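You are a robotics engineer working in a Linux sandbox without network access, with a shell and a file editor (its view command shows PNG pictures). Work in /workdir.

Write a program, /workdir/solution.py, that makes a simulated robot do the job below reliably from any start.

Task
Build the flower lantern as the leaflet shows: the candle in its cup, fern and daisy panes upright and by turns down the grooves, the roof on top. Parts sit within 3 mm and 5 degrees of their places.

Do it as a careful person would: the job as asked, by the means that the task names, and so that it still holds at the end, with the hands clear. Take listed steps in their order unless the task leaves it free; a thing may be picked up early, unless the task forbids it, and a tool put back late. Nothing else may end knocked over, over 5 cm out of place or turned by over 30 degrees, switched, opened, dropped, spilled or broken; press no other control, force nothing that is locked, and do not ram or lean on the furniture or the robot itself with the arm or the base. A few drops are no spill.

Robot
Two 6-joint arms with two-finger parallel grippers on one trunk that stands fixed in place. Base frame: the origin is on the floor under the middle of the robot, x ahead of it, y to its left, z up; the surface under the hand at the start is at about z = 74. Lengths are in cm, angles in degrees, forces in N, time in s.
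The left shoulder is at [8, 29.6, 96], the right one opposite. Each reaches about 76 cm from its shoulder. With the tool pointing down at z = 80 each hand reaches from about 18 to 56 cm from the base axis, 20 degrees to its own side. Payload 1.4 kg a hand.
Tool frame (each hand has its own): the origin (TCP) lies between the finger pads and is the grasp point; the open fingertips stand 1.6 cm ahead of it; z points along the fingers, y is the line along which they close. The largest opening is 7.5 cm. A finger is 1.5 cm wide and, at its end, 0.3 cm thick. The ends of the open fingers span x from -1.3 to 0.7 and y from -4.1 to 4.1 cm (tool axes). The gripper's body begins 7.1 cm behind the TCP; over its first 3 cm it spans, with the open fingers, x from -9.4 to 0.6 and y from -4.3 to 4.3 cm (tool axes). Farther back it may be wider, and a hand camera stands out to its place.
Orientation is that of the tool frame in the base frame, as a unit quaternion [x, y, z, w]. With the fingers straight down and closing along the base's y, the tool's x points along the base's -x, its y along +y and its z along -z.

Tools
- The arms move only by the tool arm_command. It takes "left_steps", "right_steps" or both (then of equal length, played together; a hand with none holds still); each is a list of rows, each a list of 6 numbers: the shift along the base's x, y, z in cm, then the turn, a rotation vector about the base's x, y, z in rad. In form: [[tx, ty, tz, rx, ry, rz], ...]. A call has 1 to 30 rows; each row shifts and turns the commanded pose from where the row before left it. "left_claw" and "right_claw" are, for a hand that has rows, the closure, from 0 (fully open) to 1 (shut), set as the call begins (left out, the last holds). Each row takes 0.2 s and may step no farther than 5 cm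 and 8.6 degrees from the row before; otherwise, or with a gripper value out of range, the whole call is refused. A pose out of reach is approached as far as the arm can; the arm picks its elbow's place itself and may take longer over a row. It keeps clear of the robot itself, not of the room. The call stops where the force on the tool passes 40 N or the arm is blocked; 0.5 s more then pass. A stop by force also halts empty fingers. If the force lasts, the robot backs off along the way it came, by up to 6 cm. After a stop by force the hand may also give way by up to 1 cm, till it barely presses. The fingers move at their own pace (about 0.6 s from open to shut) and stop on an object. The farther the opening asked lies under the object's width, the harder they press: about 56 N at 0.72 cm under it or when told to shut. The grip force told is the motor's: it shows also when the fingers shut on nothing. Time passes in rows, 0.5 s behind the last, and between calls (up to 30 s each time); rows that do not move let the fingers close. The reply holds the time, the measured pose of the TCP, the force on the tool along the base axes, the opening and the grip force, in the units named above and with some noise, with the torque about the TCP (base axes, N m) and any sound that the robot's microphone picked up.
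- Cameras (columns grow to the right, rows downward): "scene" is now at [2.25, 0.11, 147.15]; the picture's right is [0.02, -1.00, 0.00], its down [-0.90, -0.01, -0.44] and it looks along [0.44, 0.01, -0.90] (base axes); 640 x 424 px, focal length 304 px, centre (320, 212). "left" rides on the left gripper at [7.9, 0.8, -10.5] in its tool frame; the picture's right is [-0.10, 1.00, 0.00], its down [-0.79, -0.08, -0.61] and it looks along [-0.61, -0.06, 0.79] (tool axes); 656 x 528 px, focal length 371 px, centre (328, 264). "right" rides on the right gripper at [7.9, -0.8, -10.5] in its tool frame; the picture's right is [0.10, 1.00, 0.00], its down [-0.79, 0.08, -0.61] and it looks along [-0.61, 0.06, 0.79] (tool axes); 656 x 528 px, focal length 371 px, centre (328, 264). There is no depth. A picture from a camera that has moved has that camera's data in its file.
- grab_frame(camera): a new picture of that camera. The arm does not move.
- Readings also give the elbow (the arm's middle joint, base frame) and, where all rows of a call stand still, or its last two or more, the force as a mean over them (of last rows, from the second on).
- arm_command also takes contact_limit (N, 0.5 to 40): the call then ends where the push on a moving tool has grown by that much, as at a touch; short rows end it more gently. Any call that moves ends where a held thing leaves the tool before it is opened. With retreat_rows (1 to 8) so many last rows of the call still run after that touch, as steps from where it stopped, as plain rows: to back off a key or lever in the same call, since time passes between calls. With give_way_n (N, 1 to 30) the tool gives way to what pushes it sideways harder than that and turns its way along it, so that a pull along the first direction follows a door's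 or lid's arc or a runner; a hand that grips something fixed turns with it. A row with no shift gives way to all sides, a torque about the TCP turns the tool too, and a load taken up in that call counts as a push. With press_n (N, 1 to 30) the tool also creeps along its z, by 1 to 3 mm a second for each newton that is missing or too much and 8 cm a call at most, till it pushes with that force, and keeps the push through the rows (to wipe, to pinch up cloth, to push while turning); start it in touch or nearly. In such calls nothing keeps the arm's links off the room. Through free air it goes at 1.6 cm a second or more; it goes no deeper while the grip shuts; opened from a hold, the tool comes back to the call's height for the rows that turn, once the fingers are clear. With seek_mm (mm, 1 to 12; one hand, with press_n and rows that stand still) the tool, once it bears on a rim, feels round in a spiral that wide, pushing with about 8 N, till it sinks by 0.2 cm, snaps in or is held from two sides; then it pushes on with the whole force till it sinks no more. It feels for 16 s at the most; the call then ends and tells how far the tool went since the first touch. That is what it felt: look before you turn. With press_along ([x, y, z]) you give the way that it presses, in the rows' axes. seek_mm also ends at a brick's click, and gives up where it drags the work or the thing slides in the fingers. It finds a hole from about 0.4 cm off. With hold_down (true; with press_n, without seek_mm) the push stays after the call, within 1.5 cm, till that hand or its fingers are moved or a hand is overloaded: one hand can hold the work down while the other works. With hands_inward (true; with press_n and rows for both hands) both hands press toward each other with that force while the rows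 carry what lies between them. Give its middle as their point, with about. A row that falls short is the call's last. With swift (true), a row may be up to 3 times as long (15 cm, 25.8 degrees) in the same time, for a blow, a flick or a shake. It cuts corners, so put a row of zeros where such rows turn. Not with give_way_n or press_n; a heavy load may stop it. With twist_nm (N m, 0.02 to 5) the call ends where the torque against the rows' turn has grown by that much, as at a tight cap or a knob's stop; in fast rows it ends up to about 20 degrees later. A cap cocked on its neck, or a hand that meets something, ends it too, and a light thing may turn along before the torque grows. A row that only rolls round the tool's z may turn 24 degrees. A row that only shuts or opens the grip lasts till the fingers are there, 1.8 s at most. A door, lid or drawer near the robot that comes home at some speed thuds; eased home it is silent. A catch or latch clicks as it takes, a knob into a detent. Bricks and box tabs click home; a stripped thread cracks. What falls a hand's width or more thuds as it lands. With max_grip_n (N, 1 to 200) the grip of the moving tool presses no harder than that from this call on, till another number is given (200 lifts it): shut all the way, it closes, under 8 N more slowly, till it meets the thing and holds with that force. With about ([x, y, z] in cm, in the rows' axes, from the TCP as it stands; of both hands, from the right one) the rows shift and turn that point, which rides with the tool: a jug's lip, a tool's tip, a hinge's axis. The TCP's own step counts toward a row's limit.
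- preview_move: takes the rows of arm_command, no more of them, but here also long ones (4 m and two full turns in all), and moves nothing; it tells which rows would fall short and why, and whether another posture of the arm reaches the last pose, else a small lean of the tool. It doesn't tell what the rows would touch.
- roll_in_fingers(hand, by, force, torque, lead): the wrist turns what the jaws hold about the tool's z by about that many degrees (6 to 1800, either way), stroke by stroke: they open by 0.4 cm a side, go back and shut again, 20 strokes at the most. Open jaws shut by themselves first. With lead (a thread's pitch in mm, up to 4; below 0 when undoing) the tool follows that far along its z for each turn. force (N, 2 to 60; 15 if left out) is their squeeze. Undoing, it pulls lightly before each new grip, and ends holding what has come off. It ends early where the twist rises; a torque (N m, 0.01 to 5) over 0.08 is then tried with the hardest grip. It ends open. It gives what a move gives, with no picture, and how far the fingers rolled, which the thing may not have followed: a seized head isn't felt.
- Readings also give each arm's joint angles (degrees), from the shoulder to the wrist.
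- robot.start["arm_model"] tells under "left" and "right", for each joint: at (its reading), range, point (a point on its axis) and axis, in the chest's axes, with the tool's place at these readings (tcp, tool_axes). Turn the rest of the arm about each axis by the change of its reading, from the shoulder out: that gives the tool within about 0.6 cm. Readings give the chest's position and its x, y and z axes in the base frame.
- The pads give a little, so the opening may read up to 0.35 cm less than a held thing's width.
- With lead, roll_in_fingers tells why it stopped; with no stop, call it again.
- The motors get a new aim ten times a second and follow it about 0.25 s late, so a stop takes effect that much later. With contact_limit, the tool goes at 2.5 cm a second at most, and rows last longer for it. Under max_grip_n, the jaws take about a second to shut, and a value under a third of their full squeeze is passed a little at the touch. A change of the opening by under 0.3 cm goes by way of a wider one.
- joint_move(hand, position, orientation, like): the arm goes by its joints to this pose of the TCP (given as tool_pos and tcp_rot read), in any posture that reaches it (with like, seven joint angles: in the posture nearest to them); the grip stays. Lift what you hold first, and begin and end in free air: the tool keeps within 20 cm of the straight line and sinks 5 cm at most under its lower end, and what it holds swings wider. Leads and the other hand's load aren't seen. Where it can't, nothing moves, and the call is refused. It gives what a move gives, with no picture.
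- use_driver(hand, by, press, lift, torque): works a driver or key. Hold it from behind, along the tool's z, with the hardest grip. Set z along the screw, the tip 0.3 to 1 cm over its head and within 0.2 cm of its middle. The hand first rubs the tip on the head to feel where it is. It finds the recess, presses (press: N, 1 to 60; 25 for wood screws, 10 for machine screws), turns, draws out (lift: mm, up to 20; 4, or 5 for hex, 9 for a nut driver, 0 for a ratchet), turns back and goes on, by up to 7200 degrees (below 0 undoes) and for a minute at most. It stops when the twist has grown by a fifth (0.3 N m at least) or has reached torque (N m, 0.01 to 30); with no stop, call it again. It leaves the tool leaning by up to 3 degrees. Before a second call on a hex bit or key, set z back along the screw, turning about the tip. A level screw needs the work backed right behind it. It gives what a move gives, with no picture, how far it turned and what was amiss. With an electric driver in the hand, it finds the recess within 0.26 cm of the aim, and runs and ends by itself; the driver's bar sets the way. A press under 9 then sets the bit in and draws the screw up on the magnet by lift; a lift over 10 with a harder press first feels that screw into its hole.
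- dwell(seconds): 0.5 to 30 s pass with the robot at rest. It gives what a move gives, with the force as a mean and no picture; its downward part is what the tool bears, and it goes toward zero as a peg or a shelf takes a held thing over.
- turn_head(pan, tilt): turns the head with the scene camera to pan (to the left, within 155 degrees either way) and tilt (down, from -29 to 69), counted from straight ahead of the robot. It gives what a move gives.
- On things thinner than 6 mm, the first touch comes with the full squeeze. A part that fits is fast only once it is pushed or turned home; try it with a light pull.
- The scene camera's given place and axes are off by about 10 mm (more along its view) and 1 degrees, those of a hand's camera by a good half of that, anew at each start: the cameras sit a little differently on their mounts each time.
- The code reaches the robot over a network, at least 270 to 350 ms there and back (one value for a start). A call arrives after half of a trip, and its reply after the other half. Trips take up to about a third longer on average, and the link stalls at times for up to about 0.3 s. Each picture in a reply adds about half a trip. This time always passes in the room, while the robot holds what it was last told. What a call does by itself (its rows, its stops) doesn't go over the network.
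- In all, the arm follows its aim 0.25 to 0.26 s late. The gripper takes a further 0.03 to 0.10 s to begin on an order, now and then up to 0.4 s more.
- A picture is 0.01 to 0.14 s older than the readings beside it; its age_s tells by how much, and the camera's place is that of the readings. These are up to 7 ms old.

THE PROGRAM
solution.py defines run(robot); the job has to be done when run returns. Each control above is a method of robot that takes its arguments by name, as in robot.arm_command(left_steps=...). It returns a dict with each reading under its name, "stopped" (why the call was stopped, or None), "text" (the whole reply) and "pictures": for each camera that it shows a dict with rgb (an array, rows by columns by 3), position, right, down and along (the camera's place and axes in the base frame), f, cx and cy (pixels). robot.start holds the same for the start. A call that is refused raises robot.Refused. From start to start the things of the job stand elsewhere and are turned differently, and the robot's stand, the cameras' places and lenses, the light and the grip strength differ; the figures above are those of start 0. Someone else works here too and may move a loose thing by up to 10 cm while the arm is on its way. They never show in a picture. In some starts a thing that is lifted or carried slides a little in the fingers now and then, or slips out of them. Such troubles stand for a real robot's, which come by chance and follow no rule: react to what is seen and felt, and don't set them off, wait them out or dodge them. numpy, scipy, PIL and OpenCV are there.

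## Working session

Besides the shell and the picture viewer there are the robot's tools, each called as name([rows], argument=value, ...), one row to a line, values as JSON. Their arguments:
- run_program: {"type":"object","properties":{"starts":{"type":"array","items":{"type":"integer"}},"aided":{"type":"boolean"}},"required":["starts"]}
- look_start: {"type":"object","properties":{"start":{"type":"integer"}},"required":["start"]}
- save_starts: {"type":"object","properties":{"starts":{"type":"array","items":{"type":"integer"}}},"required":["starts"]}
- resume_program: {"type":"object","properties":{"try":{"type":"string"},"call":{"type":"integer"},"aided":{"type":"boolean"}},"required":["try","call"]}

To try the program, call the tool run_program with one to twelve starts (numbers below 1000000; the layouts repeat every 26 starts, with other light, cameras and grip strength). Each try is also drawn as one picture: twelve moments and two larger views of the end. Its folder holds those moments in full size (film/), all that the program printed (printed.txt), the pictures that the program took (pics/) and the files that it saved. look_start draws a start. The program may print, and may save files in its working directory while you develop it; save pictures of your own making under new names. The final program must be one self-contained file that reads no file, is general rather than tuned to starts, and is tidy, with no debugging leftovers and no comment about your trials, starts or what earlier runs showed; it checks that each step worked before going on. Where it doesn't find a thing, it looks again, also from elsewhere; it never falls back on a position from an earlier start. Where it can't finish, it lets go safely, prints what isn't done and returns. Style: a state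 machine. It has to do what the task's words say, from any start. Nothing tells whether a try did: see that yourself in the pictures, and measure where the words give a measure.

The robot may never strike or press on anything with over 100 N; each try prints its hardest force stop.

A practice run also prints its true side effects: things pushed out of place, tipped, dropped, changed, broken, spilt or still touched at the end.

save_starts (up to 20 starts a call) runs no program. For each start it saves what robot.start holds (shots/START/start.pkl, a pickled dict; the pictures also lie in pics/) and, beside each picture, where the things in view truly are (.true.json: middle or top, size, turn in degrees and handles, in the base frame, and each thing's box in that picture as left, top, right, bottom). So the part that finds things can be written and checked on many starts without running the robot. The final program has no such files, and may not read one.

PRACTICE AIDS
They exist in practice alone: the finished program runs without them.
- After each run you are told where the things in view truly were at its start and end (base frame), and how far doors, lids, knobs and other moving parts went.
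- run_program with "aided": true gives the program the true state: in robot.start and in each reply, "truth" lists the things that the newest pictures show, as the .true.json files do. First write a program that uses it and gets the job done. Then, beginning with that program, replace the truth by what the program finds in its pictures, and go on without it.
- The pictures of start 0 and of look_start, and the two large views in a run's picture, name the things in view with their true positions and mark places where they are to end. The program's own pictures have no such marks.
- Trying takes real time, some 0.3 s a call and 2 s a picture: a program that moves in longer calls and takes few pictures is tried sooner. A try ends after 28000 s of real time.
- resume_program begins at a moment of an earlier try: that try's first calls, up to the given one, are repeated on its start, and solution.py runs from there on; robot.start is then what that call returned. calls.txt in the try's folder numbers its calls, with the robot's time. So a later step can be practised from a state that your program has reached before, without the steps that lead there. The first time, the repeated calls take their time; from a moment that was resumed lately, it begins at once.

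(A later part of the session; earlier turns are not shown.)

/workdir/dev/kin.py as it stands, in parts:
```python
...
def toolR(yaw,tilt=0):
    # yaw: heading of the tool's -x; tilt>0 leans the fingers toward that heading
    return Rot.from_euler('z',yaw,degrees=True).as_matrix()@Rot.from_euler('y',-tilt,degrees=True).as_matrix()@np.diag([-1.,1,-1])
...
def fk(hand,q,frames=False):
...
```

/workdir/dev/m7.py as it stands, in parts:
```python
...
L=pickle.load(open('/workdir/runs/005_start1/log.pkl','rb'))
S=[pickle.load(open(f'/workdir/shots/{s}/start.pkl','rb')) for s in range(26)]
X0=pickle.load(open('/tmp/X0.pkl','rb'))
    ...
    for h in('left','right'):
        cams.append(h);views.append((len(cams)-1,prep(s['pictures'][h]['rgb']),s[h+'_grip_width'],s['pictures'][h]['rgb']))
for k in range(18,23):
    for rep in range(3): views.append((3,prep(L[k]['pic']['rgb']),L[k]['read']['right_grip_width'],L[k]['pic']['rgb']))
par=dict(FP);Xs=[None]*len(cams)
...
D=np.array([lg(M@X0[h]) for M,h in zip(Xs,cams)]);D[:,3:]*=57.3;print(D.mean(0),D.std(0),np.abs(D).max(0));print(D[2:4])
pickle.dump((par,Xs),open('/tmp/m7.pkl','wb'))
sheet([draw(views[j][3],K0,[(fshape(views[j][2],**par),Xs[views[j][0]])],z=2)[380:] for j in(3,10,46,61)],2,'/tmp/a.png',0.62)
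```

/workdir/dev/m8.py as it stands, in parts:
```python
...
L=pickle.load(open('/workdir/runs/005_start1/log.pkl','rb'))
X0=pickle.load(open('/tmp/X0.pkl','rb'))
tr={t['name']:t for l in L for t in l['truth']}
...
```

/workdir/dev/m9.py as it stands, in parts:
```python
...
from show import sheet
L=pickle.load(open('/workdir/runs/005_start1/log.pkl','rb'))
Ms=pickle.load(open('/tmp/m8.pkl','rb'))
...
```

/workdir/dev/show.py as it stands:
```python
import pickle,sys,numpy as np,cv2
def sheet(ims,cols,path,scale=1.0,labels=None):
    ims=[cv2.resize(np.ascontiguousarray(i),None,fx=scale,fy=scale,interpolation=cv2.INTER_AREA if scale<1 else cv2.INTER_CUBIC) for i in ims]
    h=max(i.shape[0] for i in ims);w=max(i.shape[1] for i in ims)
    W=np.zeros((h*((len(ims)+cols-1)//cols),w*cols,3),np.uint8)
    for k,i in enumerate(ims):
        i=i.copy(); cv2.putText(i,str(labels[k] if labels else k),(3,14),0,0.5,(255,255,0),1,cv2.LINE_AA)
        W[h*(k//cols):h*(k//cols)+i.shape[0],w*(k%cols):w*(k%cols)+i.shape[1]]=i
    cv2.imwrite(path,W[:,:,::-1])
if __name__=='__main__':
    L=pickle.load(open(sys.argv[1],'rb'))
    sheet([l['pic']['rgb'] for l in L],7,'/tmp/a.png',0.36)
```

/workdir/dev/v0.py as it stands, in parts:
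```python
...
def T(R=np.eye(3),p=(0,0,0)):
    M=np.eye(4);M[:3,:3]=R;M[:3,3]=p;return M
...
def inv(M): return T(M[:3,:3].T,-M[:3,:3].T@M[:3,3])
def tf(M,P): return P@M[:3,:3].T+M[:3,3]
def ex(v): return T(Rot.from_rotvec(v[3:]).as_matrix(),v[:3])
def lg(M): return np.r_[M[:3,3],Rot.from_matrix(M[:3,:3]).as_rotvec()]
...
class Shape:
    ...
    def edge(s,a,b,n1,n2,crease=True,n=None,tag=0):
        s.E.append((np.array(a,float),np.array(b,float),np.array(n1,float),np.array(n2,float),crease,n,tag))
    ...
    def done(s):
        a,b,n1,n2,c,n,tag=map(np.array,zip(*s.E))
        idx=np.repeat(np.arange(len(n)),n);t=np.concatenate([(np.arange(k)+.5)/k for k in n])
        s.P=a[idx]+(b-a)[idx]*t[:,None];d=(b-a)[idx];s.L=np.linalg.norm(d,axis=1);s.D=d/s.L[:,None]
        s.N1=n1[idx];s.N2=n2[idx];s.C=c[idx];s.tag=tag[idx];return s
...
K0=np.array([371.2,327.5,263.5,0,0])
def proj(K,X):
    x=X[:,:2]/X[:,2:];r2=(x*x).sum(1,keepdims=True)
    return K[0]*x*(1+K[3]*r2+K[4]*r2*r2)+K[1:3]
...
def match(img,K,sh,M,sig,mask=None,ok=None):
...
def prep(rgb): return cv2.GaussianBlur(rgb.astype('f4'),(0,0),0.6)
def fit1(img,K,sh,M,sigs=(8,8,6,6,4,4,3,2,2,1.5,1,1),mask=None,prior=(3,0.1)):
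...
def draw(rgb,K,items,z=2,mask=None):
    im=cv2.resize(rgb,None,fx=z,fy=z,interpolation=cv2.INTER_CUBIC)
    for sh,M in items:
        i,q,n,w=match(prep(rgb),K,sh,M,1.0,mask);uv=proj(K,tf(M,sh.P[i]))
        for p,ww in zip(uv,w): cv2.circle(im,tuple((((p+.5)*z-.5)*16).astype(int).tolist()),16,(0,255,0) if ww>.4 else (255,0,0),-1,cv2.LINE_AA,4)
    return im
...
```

```bash
mkdir -p /workdir/src; cd /workdir/dev; cat > m11.py <<'E'
from v0 import *
from show import sheet
L=pickle.load(open('/workdir/runs/005_start1/log.pkl','rb'))
S=[pickle.load(open(f'/workdir/shots/{s}/start.pkl','rb')) for s in range(26)]
print({s['pictures'][h]['f'] for s in S for h in('left','right')})
X0=pickle.load(open('/tmp/X0.pkl','rb'))['right']
par0,Xs=pickle.load(open('/tmp/m7.pkl','rb'))
FP=dict(xf=0.61,xf2=0.97,ztip=1.59,t0=0.36,t1=0.66,t15=.82,t2=1.89,t3=2.1,t4=2.3,t5=2.2,t6=2.35,zb=-6.47,xa=-1.25,xb=-4.2,ta=.1,tb=.3,xc=-1.0,xd=-1.1)
def fshape(w,xf,xf2,ztip,t0,t1,t15,t2,t3,t4,t5,t6,zb,xa,xb,ta,tb,xc,xd):
    s=Shape()
    fx=lambda z:xf+(xf2-xf)*(1.6-z)/7.8
    for sg in(1,-1):
        P=lambda x,t,z:(x,sg*(w/2+t),z)
        F=lambda t,z:P(fx(z),t,z)
        e=lambda a,b,k,tag:s.edge(a,b,[1,0,-1],[1,0,-1],n=k,tag=tag)
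        e(F(t0,1.3),F(t1,-0.8),10,0);e(F(t15,-1.5),F(t2,-4.4),16,1)
        e(F(0.04,ztip),F(0.2,ztip),3,3)
        e(P(xa,ta,0.6),P(xb,tb,-3.8),20,4)
        if sg>0: e(F(0.3,zb),F(2.2,zb),10,6);e(F(t3,-5.1),F(t4,-6.0),8,2)
        else: e(F(t5,-5.1),F(t6,-6.0),8,2)
    return s.done()
Fl=np.diag([1,-1,1,1.]);Fc=np.diag([-1,1,1,1.])
views=[];cams=[]
for si,s in enumerate(S):
    for h in('left','right'):
        rgb=s['pictures'][h]['rgb']
        if h=='left': rgb=rgb[:,::-1].copy();Xs[len(cams)]=Fc@Xs[len(cams)]@Fl
        cams.append(h);views.append((len(cams)-1,prep(rgb),s[h+'_grip_width'],rgb))
for k in range(18,23):
    for rep in range(3): views.append((3,prep(L[k]['pic']['rgb']),L[k]['read']['right_grip_width'],L[k]['pic']['rgb']))
par=dict(FP);rng=np.random.default_rng(0)
def init(par):
    for c,img,w,_ in views[:52]:
        sh=fshape(w,**par);best=fit1(img,K0,sh,Xs[c],sigs=(3,2,1.5,1),prior=(1,.004))
        for t in range(60):
            if best[1]>.62: break
            M,sc=fit1(img,K0,sh,T(p=rng.normal(0,.6,3))@inv(X0),sigs=(12,8,8,5,3,2,1.5,1),prior=(1,.004))
            if sc>best[1]: best=(M,sc)
        Xs[c]=best[0]
free=[k for k in par if k not in('xc','xd')];nf=len(free);N=nf+6*len(cams)
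for outer in range(2):
  init(par)
  for sig in (3,3,2,2,1.5,1.5,1,1,1,.7,.7):
    H=np.eye(N)*1e-3;g=np.zeros(N);sc=[];rr=[]
    for c,img,w,_ in views:
        sh=fshape(w,**par);M=Xs[c];i,q,n,ww=match(img,K0,sh,M,sig);P=sh.P[i];sc.append(ww.mean())
        f=lambda M,P:((proj(K0,tf(M,P))-q)*n).sum(1);r=f(M,P);J=np.zeros((len(r),N));rr.append(np.sqrt((ww*r*r).sum()/ww.sum()))
        for a,k in enumerate(free): J[:,a]=(f(M,fshape(w,**{**par,k:par[k]+1e-4}).P[i])-r)/1e-4
        for a in range(6): J[:,nf+6*c+a]=(f(ex(np.eye(6)[a]*1e-5)@M,P)-r)/1e-5
        ww=ww/max(sig,.7)**2;H+=J.T@(J*ww[:,None]);g+=J.T@(ww*r)
    for c,h in enumerate(cams):
        d=lg(Xs[c]@X0);W=np.array([.35,.35,.75,.008,.008,.008])**-2;sl=slice(nf+6*c,nf+6*c+6)
        H[sl,sl]+=np.diag(W);g[sl]+=W*d
    for k,v0 in(('ztip',1.6),('xf',.62)):
        a=free.index(k);H[a,a]+=400;g[a]+=400*(par[k]-v0)
    v=-np.linalg.solve(H,g)
    for a,k in enumerate(free): par[k]+=v[a]
    Xs=[ex(v[nf+6*c:][:6])@M for c,M in enumerate(Xs)]
  print({k:round(float(v),3) for k,v in par.items()});print(np.round(sc,2),np.mean(rr))
D=np.array([lg(M@X0) for M in Xs]);D[:,3:]*=57.3;print(D.mean(0),D.std(0),np.abs(D).max(0));print(D[2:4])
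pickle.dump((par,Xs),open('/tmp/m11.pkl','wb'))
o=np.argsort(sc[:52])
sheet([draw(views[j][3],K0,[(fshape(views[j][2],**par),Xs[views[j][0]])],z=2)[380:920] for j in(o[0],o[1],58,64)],2,'/tmp/a.png',0.62)
E
time python3 m11.py
```

```text
{371.2}
{'xf': 0.606, 'xf2': 0.566, 'ztip': 1.566, 't0': 0.321, 't1': 0.707, 't15': 0.938, 't2': 2.18, 't3': 2.536, 't4': 2.563, 't5': 2.385, 't6': 2.393, 'zb': -6.051, 'xa': -1.412, 'xb': -5.388, 'ta': -0.015, 'tb': 0.253, 'xc': -1.0, 'xd': -1.1}
[0.41 0.45 0.45 0.8  0.83 0.81 0.77 0.89 0.84 0.86 0.9  0.88 0.76 0.81 0.83 0.91 0.78 0.8  0.84 0.88 0.77 0.86 0.82 0.84 0.89 0.89 0.88 0.79 0.86 0.81 0.78 0.79 0.83 0.88 0.82 0.88 0.78 0.82 0.81
 0.87 0.63 0.78 0.84 0.87 0.71 0.89 0.78 0.84 0.82 0.76 0.88 0.77 0.79 0.79 0.79 0.81 0.81 0.81 0.81 0.81 0.81 0.8  0.8  0.8  0.76 0.76 0.76] 0.28082643910286004
{'xf': 0.603, 'xf2': 0.549, 'ztip': 1.567, 't0': 0.321, 't1': 0.708, 't15': 0.94, 't2': 2.185, 't3': 2.539, 't4': 2.567, 't5': 2.388, 't6': 2.397, 'zb': -6.046, 'xa': -1.415, 'xb': -5.403, 'ta': -0.015, 'tb': 0.253, 'xc': -1.0, 'xd': -1.1}
[0.81 0.7  0.86 0.8  0.83 0.81 0.77 0.89 0.84 0.85 0.9  0.88 0.76 0.82 0.83 0.91 0.78 0.8  0.85 0.88 0.77 0.86 0.82 0.84 0.89 0.89 0.88 0.79 0.86 0.81 0.78 0.79 0.83 0.88 0.82 0.88 0.85 0.82 0.8
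 0.87 0.9  0.78 0.84 0.88 0.72 0.88 0.79 0.84 0.83 0.76 0.88 0.77 0.79 0.79 0.79 0.81 0.81 0.81 0.81 0.81 0.81 0.8  0.8  0.8  0.76 0.76 0.76] 0.27190235356414205
[ 0.018  0.032 -0.059 -0.002 -0.149  0.003] [0.3   0.346 0.774 0.395 0.296 0.314] [0.689 0.965 1.696 1.004 0.748 0.717]
[[-0.268  0.632  0.185  0.004 -0.516 -0.032]
 [-0.375  0.108 -0.249  0.605  0.254  0.166]]
real	2m17.934s
user	2m34.113s
sys	0m1.191s
```

View /tmp/a.png

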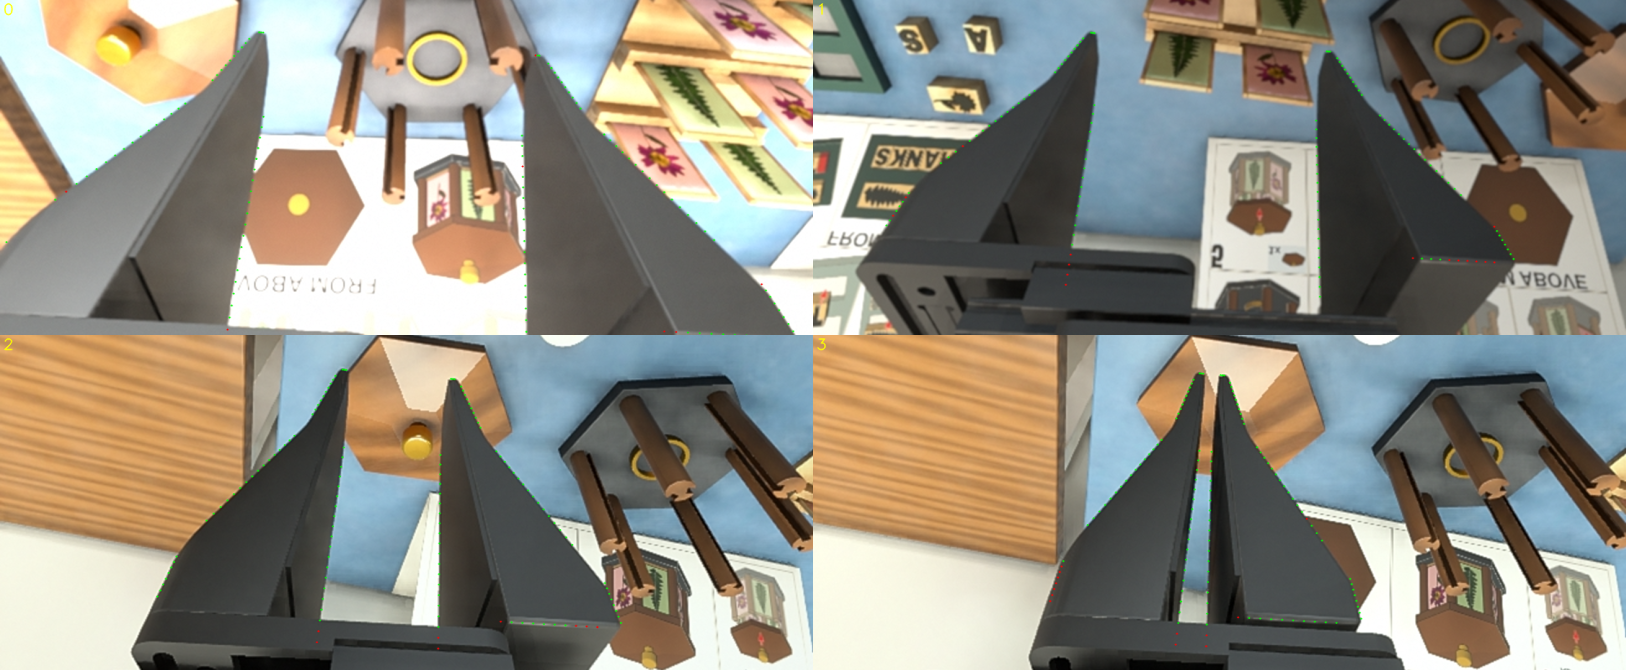

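```bash
cd /workdir/src; cat > p1_geometry.py <<'E'
"""Builds the flower lantern: the candle, three fern panes, three daisy panes, the roof.

The hand cameras find the parts by fitting their shapes to the edges in a picture. Every
fit also refines the joint offsets of the arm that carries the camera. Lengths are in cm,
angles in degrees; a pose is a 4 x 4 matrix and a twist is [shift, rotation vector in rad].
"""
import math
from functools import cache, cached_property

import cv2
import numpy as np
from scipy.spatial.transform import Rotation

cv2.setNumThreads(1)


# ------------------------------------------------------------------------------- poses

def frame(rotation, place):
    pose = np.eye(4)
    pose[:3, :3], pose[:3, 3] = rotation, place
    return pose


def shift(x=0.0, y=0.0, z=0.0):
    pose = np.eye(4)
    pose[:3, 3] = x, y, z
    return pose


def turn(axis, degrees):
    i, j = {"x": (1, 2), "y": (2, 0), "z": (0, 1)}[axis]
    c, s = math.cos(math.radians(degrees)), math.sin(math.radians(degrees))
    pose = np.eye(4)
    pose[i, i], pose[i, j], pose[j, i], pose[j, j] = c, -s, s, c
    return pose


def inverse(pose):
    return frame(pose[:3, :3].T, -pose[:3, :3].T @ pose[:3, 3])


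def carry(pose, points):
    return np.asarray(points, float) @ pose[:3, :3].T + pose[:3, 3]


def from_twist(twist):
    return frame(cv2.Rodrigues(np.array(twist[3:], float))[0], twist[:3])


def to_twist(pose):
    return np.r_[pose[:3, 3], Rotation.from_matrix(pose[:3, :3]).as_rotvec()]


def spread(shifts, angles):
    """Covariance of a twist with these standard deviations, in cm and degrees."""
    return np.diag(np.r_[np.ones(3) * shifts, np.radians(np.ones(3) * angles)] ** 2 + 1e-10)


def seen_from(pose, covariance):
    """The covariance of a twist about the frame at this pose, in the frame around it."""
    rotation = pose[:3, :3]
    lever = np.cross(pose[:3, 3], rotation.T).T
    adjoint = np.block([[rotation, lever], [np.zeros((3, 3)), rotation]])
    return adjoint @ covariance @ adjoint.T


def heading_of(vector):
    return math.degrees(math.atan2(vector[1], vector[0]))


def lean_of(pose):
    return math.degrees(math.acos(np.clip(pose[2, 2], -1, 1)))


def wrap(degrees, period=360.0):
    return (degrees + period / 2) % period - period / 2


def tool_at(place, heading, tilt):
    """A tool whose fingers lean by tilt toward the heading, with its camera behind them."""
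    return shift(*place) @ turn("z", heading) @ turn("y", 180 - tilt)


# -------------------------------------------------------------------------- kinematics

SIDE = {"left": 1.0, "right": -1.0}
LOWEST = np.array([-148.0, -88, 29, -88, 2, -118])
HIGHEST = np.array([173.0, 118, 175, 88, 178, 118])
UPPER_ARM, FOREARM = 26.4, math.hypot(24.5, 6.0)
FOREARM_KINK = math.degrees(math.atan2(6.0, 24.5))


def forward(hand, q):
    side = SIDE[hand]
    return (shift(6, 30 * side, 96) @ turn("z", -side * q[0]) @ shift(x=2) @ turn("y", q[1])
            @ shift(z=UPPER_ARM) @ turn("y", q[2] - 90) @ shift(24.5, 0, 6) @ turn("y", q[3] - 90)
            @ shift(z=-7.4) @ turn("x", side * (q[4] - 90)) @ turn("z", side * q[5])
            @ shift(-4.4, 0, -16.62) @ turn("y", 180))


def joints_for(hand, tool):
    """The joint angles for a tool pose; beyond the arm's length the elbow comes out straight."""
    side = SIDE[hand]
    wrist = carry(tool, [-4.4, 0, -16.62]) - [6, 30 * side, 96]
    azimuth = heading_of(wrist)
    x, _, z = (turn("z", -azimuth) @ tool)[:3, :3].T
    pitch, sideways = math.atan2(-z[0], -z[2]), math.asin(np.clip(z[1], -1, 1))
    out = math.hypot(wrist[0], wrist[1]) + 7.4 * math.sin(pitch) - 2
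    up = wrist[2] + 7.4 * math.cos(pitch)
    span = math.hypot(out, up)

    def corner(a, b, opposite):
        return math.degrees(math.acos(max(-1, min(1, (a * a + b * b - opposite ** 2) / (2 * a * b)))))

    shoulder = math.degrees(math.atan2(out, up)) - corner(UPPER_ARM, span, FOREARM)
    elbow = 180 - corner(UPPER_ARM, FOREARM, span) + FOREARM_KINK
    unrolled = np.array([-math.cos(pitch), 0, math.sin(pitch)])
    roll = math.degrees(math.atan2(x @ np.cross(z, unrolled), x @ unrolled))
    return np.array([-side * azimuth, shoulder, elbow, 180 + math.degrees(pitch) - shoulder - elbow,
                     90 + side * math.degrees(sideways), -side * roll])


E
cat > p2_shapes.py <<'E'
# ------------------------------------------------------------------------------ shapes

TABLE_HEIGHT = 74.0
PLATE, POST_TOP, POST_CIRCLE, POST_RADIUS = 1.2, 11.3, 6.625, 0.936
PANE_WIDTH, PANE_THICKNESS, PANE_HEIGHT = 5.6, 0.4, 10.0
CANDLE_RADIUS, CANDLE_HEIGHT = 1.9, 4.5
KNOB_RADIUS = 1.25
TABLE, DARK, BROWN, GOLD, PINE, FERN, DAISY, COPPER, WAX = range(9)
UP = np.array([0, 0, 1.0])

# A pane's frame has its origin in the middle of its foot, x along its width and z up.
GROOVES = [turn("z", 60 * k - 60) @ shift(0, POST_CIRCLE * math.sqrt(0.75), PLATE) for k in range(6)]
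POCKETS = [shift(x, y, 0.6) for y in (-6.2, 0, 6.2) for x in (-4, 4)]


def ring(corners, radius, z):
    angles = 2 * np.pi * np.arange(corners) / corners
    return np.c_[radius * np.cos(angles), radius * np.sin(angles), np.full(corners, z)]


def rectangle(low, high, z):
    return np.array([[low[0], low[1], z], [high[0], low[1], z], [high[0], high[1], z], [low[0], high[1], z]])


class Shape:
    """Points on a thing's edges, coloured points on its faces, and the solids that hide them."""

    def __init__(self):
        self.edges = np.zeros((0, 4, 3))      # point, step to the next, the two faces' normals
        self.sharp = np.zeros(0, bool)        # shows also where it is not an outline
        self.patches = np.zeros((0, 2, 3))    # point, normal
        self.colours = np.zeros(0, int)
        self.solids = []                      # convex bodies as planes [normal, -offset]

    def edge(self, a, b, first, second, spacing=0.7, sharp=True):
        a, b = np.array(a, float), np.array(b, float)
        count = max(1, round(np.linalg.norm(b - a) / spacing))
        step = (b - a) / count
        rows = [[a + (k + 0.5) * step, step, first, second] for k in range(count)]
        self.edges = np.concatenate([self.edges, rows])
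        self.sharp = np.r_[self.sharp, [sharp] * count]

    def paint(self, points, normal, colour):
        self.patches = np.concatenate([self.patches, [[point, normal] for point in points]])
        self.colours = np.r_[self.colours, [colour] * len(points)]

    def block(self, low, high, colour=None, spacing=0.7, smooth=False, rims="low high"):
        """A convex body between two level polygons."""
        after = np.roll(low, -1, 0)
        normals = np.cross(after - low, high - low)
        normals /= np.linalg.norm(normals, axis=1)[:, None]
        for i, normal in enumerate(normals):
            j = (i + 1) % len(low)
            self.edge(low[i], high[i], normal, normals[i - 1], spacing, not smooth)
            if "low" in rims:
                self.edge(low[i], low[j], normal, -UP, spacing)
            if "high" in rims:
                self.edge(high[i], high[j], normal, UP, spacing)
            if colour is not None:
                self.paint(self.grid(low[i], low[j], high[i], high[j]), normal, colour)
        walls = np.c_[normals, -(normals * low).sum(1)]
        self.solids.append(np.vstack([walls, [0, 0, 1, -high[0, 2]], [0, 0, -1, low[0, 2]]]))

    @staticmethod
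    def grid(a, b, c, d, spacing=2.0):
        across, along = (max(1, round(np.linalg.norm(side) / spacing)) for side in (b - a, c - a))
        return [(a + (b - a) * u) * (1 - v) + (c + (d - c) * u) * v
                for u in (np.arange(across) + 0.5) / across for v in (np.arange(along) + 0.5) / along]

    def add(self, other, pose=np.eye(4)):
        edges, patches = other.edges @ pose[:3, :3].T, other.patches @ pose[:3, :3].T
        edges[:, 0] += pose[:3, 3]
        patches[:, 0] += pose[:3, 3]
        self.edges, self.sharp = np.concatenate([self.edges, edges]), np.r_[self.sharp, other.sharp]
        self.patches, self.colours = np.concatenate([self.patches, patches]), np.r_[self.colours, other.colours]
        return self.hide_behind(other, pose)

    def hide_behind(self, other, pose):
        back = inverse(pose)
        self.solids += [planes @ back for planes in other.solids]
        return self


@cache
def post_shape():
    post, top = Shape(), ring(12, POST_RADIUS, POST_TOP)
    post.block(ring(12, POST_RADIUS, PLATE), top, BROWN, smooth=True, rims="")
    post.paint([[0.2, 0, POST_TOP]], UP, BROWN)
    for i in (0, 1, 2, 5, 6, 9, 10, 11):
        post.edge(top[i], top[(i + 1) % 12], UP, turn("z", 30 * i + 15)[:3, 0], 0.25)
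    for angle in (120, 240):
        groove = turn("z", angle)
        corners = carry(groove, rectangle([0.398, -0.267], [0.864, 0.267], POST_TOP))
        for i in (0, 2, 3):
            post.edge(corners[i], corners[(i + 1) % 4], UP, UP, 0.25)
        for lip in corners[1:3]:
            post.edge(lip, [*lip[:2], PLATE], groove[:3, 0], groove[:3, 0], 1.0)
    return post


@cache
def base_shape():
    base = Shape()
    base.block(ring(6, 8.3, 0), ring(6, 8.3, PLATE), spacing=0.5)
    base.paint([*ring(6, 1.0, PLATE), *ring(12, 3.6, PLATE), *ring(18, 5.2, PLATE)], UP, DARK)
    base.paint(ring(24, 2.21, 2.1), UP, GOLD)
    for radius in (2.03, 2.39):
        rim = ring(24, radius, 2.1)
        for a, b in zip(rim, np.roll(rim, -1, 0)):
            base.edge(a, b, UP, UP)
    for k in range(6):
        base.add(post_shape(), turn("z", 60 * k) @ shift(x=POST_CIRCLE))
    return base


@cache
def pane_shape(kind=None, slack=0.0):
    """A pane; with slack, the room that it may take up as it leans in its pocket."""
    pane, half = Shape(), np.array([PANE_WIDTH, PANE_THICKNESS]) / 2
    wide = half + [0, slack]
    pane.block(rectangle(-half, half, 0), rectangle(-wide, wide, PANE_HEIGHT), spacing=0.35)
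    if kind is not None:
        for side in (-1, 1):
            y = side * wide[1]
            pane.paint([[x, y, z] for x in (-1.8, 0, 1.8) for z in (2.5, 4.5, 6.5, 8.5)], [0, side, 0], kind)
    return pane


@cache
def rack_shape():
    rack = Shape()

    def box(low, high, bottom, top):
        rack.block(rectangle(low, high, bottom), rectangle(low, high, top), spacing=0.9)

    box([-7.6, -7.4], [7.6, 7.4], 0, 0.55)
    for row in (-6.2, 0, 6.2):
        for near in (row - 1.08, row + 0.3):
            box([-7.6, near], [7.6, near + 0.78], 0.55, 2.38)
            rack.paint([[x, near + 0.4, 2.38] for x in range(-6, 7, 2)], UP, PINE)
        for start, end in ((-7.6, -6.96), (-1.05, 1.05), (6.96, 7.6)):
            box([start, row - 0.3], [end, row + 0.3], 0.55, 2.38)
    rack.paint([[x, y, 0.55] for x in range(-6, 7, 2) for y in (-4, -2.2, 2.2, 4)], UP, PINE)
    return rack


@cache
def candle_shape():
    candle = Shape()
    candle.block(ring(24, CANDLE_RADIUS, 0.1), ring(24, CANDLE_RADIUS, CANDLE_HEIGHT), WAX, 0.4, smooth=True)
    candle.paint(ring(12, 1.3, CANDLE_HEIGHT), UP, WAX)
    return candle


@cache
def roof_shape():
    roof, eaves = Shape(), ring(6, 8.33, 1.3)
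    roof.block(ring(6, 8.33, 0), eaves, spacing=0.5, rims="low")
    roof.block(eaves, ring(6, 2.31, 2.8), COPPER, smooth=True, rims="")
    for k in range(6):
        outward = turn("z", 60 * k + 30)[:3, 0]
        roof.edge(eaves[k], eaves[(k + 1) % 6], outward, 0.28 * outward + 0.96 * UP, 0.5)
    roof.block(ring(24, KNOB_RADIUS, 3.83), ring(24, KNOB_RADIUS, 5.3), GOLD, 0.4, smooth=True)
    roof.paint(ring(8, 0.6, 5.3), UP, GOLD)
    return roof


@cache
def finger_shape(hand, opening):
    """The outlines of both fingers as the hand's camera sees them, in the tool frame."""
    fingers, facing = Shape(), [1, 0, -1]
    for side in (-1, 1):
        root = 2.39 if side == SIDE[hand] else 2.55
        lines = [[(0.6, 0.32, 1.3), (0.587, 0.708, -0.8), 0.2],
                 [(0.582, 0.94, -1.5), (0.561, 2.185, -4.4), 0.2],
                 [(0.557, root, -5.1), (0.55, root + 0.01, -5.9), 0.12],
                 [(0.603, 0.04, 1.567), (0.603, 0.2, 1.567), 0.05],
                 [(-1.415, -0.015, 0.6), (-4.5, 0.19, -2.8), 0.25]]
        if side != SIDE[hand]:
            lines.append([(0.55, 0.3, -6.046), (0.55, 2.2, -6.046), 0.2])
        for a, b, spacing in lines:
            a, b = ([x, side * (opening / 2 + y), z] for x, y, z in (a, b))
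            fingers.edge(a, b, facing, facing, spacing)
    return fingers


def finger_pieces(opening):
    """Corners of convex pieces that together cover the fingers and their rail."""
    sections = [(1.6, -0.8, 0.33), (0.6, -1.45, 0.46), (-1.0, -2.9, 0.76), (-4.8, -6.4, 2.45), (-6.2, -9.4, 2.6)]
    pieces = [[[x, side * (opening / 2 + y), z] for z, back, thick in pair for x in (back, 0.62) for y in (0, thick)]
              for side in (-1, 1) for pair in zip(sections, sections[1:])]
    return pieces + [[[x, y, z] for x in (-4.5, 0.62) for y in (-6.4, 6.4) for z in (-6.0, -10.0)]]


E
cat > p3_vision.py <<'E'
# ------------------------------------------------------------------------------ vision

RANDOM = np.random.default_rng(0)


def hidden(eye, points, solids):
    """Which of the points lie behind one of the solids."""
    if not solids or not len(points):
        return np.zeros(len(points), bool)
    planes = np.vstack(solids)
    starts = np.cumsum([0] + [len(solid) for solid in solids[:-1]])
    rate = (points - eye) @ planes[:, :3].T + 1e-12
    along = -(planes[:, :3] @ eye + planes[:, 3] + 0.04) / rate
    enters = np.maximum.reduceat(np.where(rate < 0, along, 0), starts, axis=1)
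    leaves = np.minimum.reduceat(np.where(rate > 0, along, 1), starts, axis=1)
    return (np.maximum(enters, 0) < np.minimum(leaves, 1)).any(1)


class Fit:
    """A shape's pose in the camera frame, its covariance, and how well the picture bears it out."""

    def __init__(self, pose, covariance, support=0.0, count=0):
        self.pose, self.covariance, self.support, self.count = pose, covariance, support, count


class View:
    """One picture of a hand's camera."""

    def __init__(self, picture):
        self.rgb = np.ascontiguousarray(picture["rgb"], np.uint8)
        self.image = cv2.GaussianBlur(self.rgb.astype(np.float32), (0, 0), 0.6)
        self.focal, self.centre = picture["f"], np.array([picture["cx"], picture["cy"]]) - 0.5
        self.size = np.array(self.rgb.shape[1::-1])
        self.covered = np.zeros(self.rgb.shape[:2], np.uint8)

    def project(self, points):
        return self.focal * points[..., :2] / np.maximum(points[..., 2:], 0.5) + self.centre

    def cover(self, pieces, pose, margin=4):
        for corners in pieces:
            outline = cv2.convexHull(self.project(carry(pose, corners)).round().astype(np.int32))
            cv2.fillConvexPoly(self.covered, outline, 1)
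            cv2.polylines(self.covered, [outline], True, 1, 2 * margin + 1)

    def shows(self, points):
        pixels = self.project(points)
        inside = (points[:, 2] > 2) & (pixels > 3).all(1) & (pixels < self.size - 4).all(1)
        inside[inside] = self.covered[pixels[inside, 1].astype(int), pixels[inside, 0].astype(int)] == 0
        return inside

    def visible_edges(self, shape, pose):
        """Edge points in sight, in the shape's frame, and their normals in the picture."""
        eye, (points, steps, first, second) = inverse(pose)[:3, 3], shape.edges.transpose(1, 0, 2)
        a, b = (((eye - points) * normal).sum(1) > 0 for normal in (first, second))
        keep = ((a != b) | (shape.sharp & a & b)) & self.shows(carry(pose, points))
        keep[keep] = ~hidden(eye, points[keep], shape.solids)
        points, steps = points[keep], steps[keep]
        run = self.project(carry(pose, points + steps / 2)) - self.project(carry(pose, points - steps / 2))
        length = np.linalg.norm(run, axis=1)
        keep = length > 1.0
        return points[keep], run[keep][:, ::-1] * [1, -1] / length[keep, None]

    def visible_patches(self, shape, pose):
        eye, (points, normals) = inverse(pose)[:3, 3], shape.patches.transpose(1, 0, 2)
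        rays = (eye - points) / np.linalg.norm(eye - points, axis=1)[:, None]
        keep = ((rays * normals).sum(1) > 0.15) & self.shows(carry(pose, points))
        keep[keep] = ~hidden(eye, points[keep], shape.solids)
        return points[keep], shape.colours[keep]

    def nearest_edges(self, pixels, normals, window):
        """How far along each normal the best edge lies, and a weight for it from 0 to 1."""
        reach = math.ceil(2.5 * window) + 1
        steps = np.arange(-reach, reach + 0.1, 0.5)
        profile = 0
        for aside in (-1, 0, 1):
            line = (pixels + aside * normals[:, ::-1] * [1, -1])[:, None] + steps[:, None] * normals[:, None]
            profile += cv2.remap(self.image, line.astype(np.float32), None, cv2.INTER_CUBIC,
                                 borderMode=cv2.BORDER_REPLICATE)
        slope = np.linalg.norm(profile[:, 2:] - profile[:, :-2], axis=2) / 3
        before, here, after = slope[:, :-2], slope[:, 1:-1], slope[:, 2:]
        peak = (here > before) & (here >= after)
        offsets = steps[2:-2] + peak * 0.25 * (before - after) / np.minimum(before - 2 * here + after, -1e-6)
        weights = peak * here ** 2 / (here ** 2 + 100) * np.exp(-0.5 * (offsets / window) ** 2)
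        best = np.arange(len(pixels)), weights.argmax(1)
        return offsets[best], weights[best]

    def sensitivity(self, pose, points, normals):
        """How many pixels each point moves along its normal for a twist of the shape."""
        placed = carry(pose, points)
        slant = (normals * placed[:, :2]).sum(1) / placed[:, 2]
        pull = (np.c_[normals, -slant] * self.focal / placed[:, 2:]) @ pose[:3, :3]
        return np.c_[pull, np.cross(points, pull)]

    def refine(self, shape, prior, covariance, start=None, windows=(3, 3, 2, 2, 1.5, 1, 1, 0.8, 0.8)):
        """Pulls the shape onto the edges near it."""
        pose, belief = prior if start is None else start, np.linalg.inv(covariance)
        for window in windows:
            points, normals = self.visible_edges(shape, pose)
            if len(points) < 8:
                return Fit(prior, covariance)
            offsets, weights = self.nearest_edges(self.project(carry(pose, points)), normals, window)
            slopes = self.sensitivity(pose, points, normals)
            weighted = slopes.T * weights / window ** 2
            information = weighted @ slopes + belief
            astray = to_twist(inverse(prior) @ pose)
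            pose = pose @ from_twist(np.linalg.solve(information, weighted @ offsets - belief @ astray))
        return Fit(pose, np.linalg.inv(information), weights.mean(), len(points))

    @cached_property
    def edge_distances(self):
        """For eight directions, each pixel's distance from an edge whose normal points that way."""
        dx, dy = (cv2.Sobel(self.image, cv2.CV_32F, *order) for order in ((1, 0), (0, 1)))
        strongest = (dx * dx + dy * dy).argmax(2)[..., None]
        dx, dy = (np.take_along_axis(d, strongest, 2)[..., 0] for d in (dx, dy))
        edges = (cv2.Canny(dx.astype(np.int16), dy.astype(np.int16), 30, 60, L2gradient=True) > 0) & (self.covered == 0)
        angles = np.degrees(np.arctan2(dy, dx))
        return np.array([cv2.distanceTransform(np.uint8(~(edges & (abs(wrap(angles - 22.5 * k, 180)) < 20))),
                                               cv2.DIST_L2, 3) for k in range(8)])

    def look_up(self, maps, layers, pose, twists, points, outside):
        """Values of the maps under the points, a row for each twist of the pose."""
        rotations = Rotation.from_rotvec(twists[:, 3:]).as_matrix().transpose(0, 2, 1)
        pixels = self.project(carry(pose, points @ rotations + twists[:, None, :3])) + 0.5
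        inside = np.clip(pixels, 0, self.size - 1).astype(int)
        values = maps[layers, inside[..., 1], inside[..., 0]]
        return np.where((abs(pixels - inside) < 2).all(2), values, outside)

    def align(self, shape, prior, covariance, rounds=14, tries=160):
        """A random search for the pose, for when the prior is too vague to refine."""
        root, belief = np.linalg.cholesky(covariance), np.linalg.inv(covariance)
        mean, scatter = np.zeros(6), root
        for _ in range(rounds):
            pose = prior @ from_twist(mean)
            points, normals = self.visible_edges(shape, pose)
            if len(points) < 8:
                break
            chosen = RANDOM.permutation(len(points))[:160]
            points, normals = points[chosen], normals[chosen]
            blur = np.median(np.linalg.norm(self.sensitivity(pose, points, normals) @ scatter, axis=1))
            twists = mean + RANDOM.standard_normal((tries, 6)) @ scatter.T
            layers = np.round(np.arctan2(normals[:, 1], normals[:, 0]) * 8 / np.pi).astype(int) % 8
            distances = self.look_up(self.edge_distances, layers, prior, twists, points, 99)
            scores = (1 / (1 + (distances / max(1.2, 0.3 * blur)) ** 2)).mean(1)
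            patches, colours = self.visible_patches(shape, pose)
            if len(patches) and USE_COLOUR:
                scores += self.look_up(self.colour_maps, colours, prior, twists, patches, 0).mean(1)
            scores -= 0.004 * (twists @ belief * twists).sum(1)
            best = twists[np.argsort(-scores)[:tries // 8]]
            moved = best - mean
            mean = best.mean(0)
            scatter = np.linalg.cholesky(0.75 * moved.T @ moved / len(best) + 0.25 * scatter @ scatter.T)
        return prior @ from_twist(mean)

USE_COLOUR=False

E
cat > /workdir/dev/build.py <<'E'
import glob,sys
parts=sorted(glob.glob('/workdir/src/p*.py'))
src=''.join(open(p).read() for p in parts)
open('/workdir/dev/lib.py','w').write(src)
if 'final' in sys.argv: open('/workdir/solution.py','w').write(src.rstrip()+'\n')
E
cat > /workdir/dev/tl.py <<'E'
from lib import *
import pickle,json,time
from show import sheet
np.set_printoptions(precision=2,suppress=True,linewidth=200)
def campose(p): return frame(Rotation.from_matrix(np.array([p['right'],p['down'],p['along']]).T).as_matrix(),p['position'])
def readpose(r,h): return frame(Rotation.from_quat(r[h+'_tcp_rot']).as_matrix(),r[h+'_tool_pos'])
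def draw(v,items,z=1):
    im=cv2.resize(v.rgb,None,fx=z,fy=z,interpolation=cv2.INTER_CUBIC)
    for sh,M in items:
        P,n=v.visible_edges(sh,M)
        if not len(P): continue
        uv=v.project(carry(M,P));_,w=v.nearest_edges(uv,n,1.0)
        for p,ww in zip(uv,w): cv2.circle(im,tuple((((p+.5)*z-.5)*16).astype(int).tolist()),14,(0,255,0) if ww>.4 else (255,0,0),-1,cv2.LINE_AA,4)
    return im
def tpose(t): return shift(*t['centre'][:2],74)@turn('z',t['yaw'])
E
cd /workdir/dev; python3 build.py; cat > t1.py <<'E'
from tl import *
import kin
q=np.array([12,8,96,70,80,30.])
for h in SIDE: print(abs(forward(h,q)-kin.fk(h,q)).max(),joints_for(h,forward(h,q)),abs(tool_at([1,2,3],30,20)[:3,:3]-kin.toolR(30,20)).max())
par,Xs=pickle.load(open('/tmp/m11.pkl','rb'));Fl=np.diag([1,-1,1,1.]);Fc=np.diag([-1,1,1,1.])
out=[];t0=time.time()
for s in range(26):
    S=pickle.load(open(f'/workdir/shots/{s}/start.pkl','rb'))
    for j,h in enumerate(SIDE):
        p=S['pictures'][h];v=View(p);M0=inverse(campose(p))@readpose(S,h);sh=finger_shape(h,round(S[h+'_grip_width'],1))
        cov=seen_from(inverse(M0),spread([.4,.4,.9],.4))
        fs=[v.refine(sh,M0,cov,v.align(sh,M0,cov)) for k in range(3)]
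        ref=Xs[2*s+j] if h=='right' else Fc@Xs[2*s+j]@Fl
        out.append([np.r_[f.support,np.linalg.norm((f.pose-ref)[:3,3])] for f in fs])
out=np.array(out);print(time.time()-t0,(out[:,:,1]<.1).mean(),np.sort(out[:,:,0].max(1))[:8],np.sort(out[:,:,0][out[:,:,1]>.1])[::-1][:8])
E
python3 t1.py
```

```text
7.105427357601002e-15 [12.  8. 96. 70. 80. 30.] 2.220446049250313e-16
7.105427357601002e-15 [12.  8. 96. 70. 80. 30.] 2.220446049250313e-16
23.920470237731934 0.8910256410256411 [0.81 0.83 0.83 0.83 0.84 0.84 0.85 0.85] [0.91 0.91 0.91 0.89 0.89 0.89 0.89 0.89]
```

```bash
cd /workdir/dev; cat > t2.py <<'E'
from tl import *
SH={'lantern base':base_shape(),'lantern roof':roof_shape(),'battery candle':candle_shape()}
def full_rack():
    r=Shape().add(rack_shape())
    for P in POCKETS: r.add(pane_shape(),P)
    return r
SH['pane stand']=full_rack()
res=[];t0=time.time();ims=[];lab=[]
for s in range(26):
    S=pickle.load(open(f'/workdir/shots/{s}/start.pkl','rb'))
    for j,h in enumerate(SIDE):
        p=S['pictures'][h];v=View(p);C=campose(p);M0=inverse(C)@readpose(S,h);sh=finger_shape(h,7.5)
        cov=seen_from(inverse(M0),spread([.4,.4,.9],.4))
        f=max([v.refine(sh,M0,cov,v.align(sh,M0,cov)) for k in range(2)],key=lambda f:f.support);mount=f.pose
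        v.cover(finger_pieces(7.5),mount)
        T=json.load(open(f'/workdir/shots/{s}/pics/000_{h}.true.json'))['things']
        T=[t for t in T if t['name'] in SH];items={}
        if T:
            big=Shape()
            for t in T: big.add(SH[t['name']],tpose(t))
            M=inverse(C);cov=seen_from(C,spread(.7,3.5))
            f=max([v.refine(big,M,cov,v.align(big,M,cov,rounds=18)) for k in range(4)],key=lambda f:f.support*f.count**.3)
            for t in T:
                sh=Shape().add(SH[t['name']])
                for u in T:
                    if u is not t: sh.hide_behind(SH[u['name']],inverse(tpose(t))@tpose(u))
                g=v.refine(sh,f.pose@tpose(t),spread(.2,1));items[t['name']]=g
            im=draw(v,[(SH[n],g.pose) for n,g in items.items()]);im[v.covered>0]//=2
            ims.append(im[:400]);lab.append(f'{s}{h[0]} {f.support:.2f}')
        res.append((s,h,mount,items,f.pose))
pickle.dump(res,open('/tmp/t2.pkl','wb'));print(time.time()-t0)
sheet(ims,6,'/tmp/a.png',.45,lab)
E
python3 t2.py
```

```text
167.22091341018677
```

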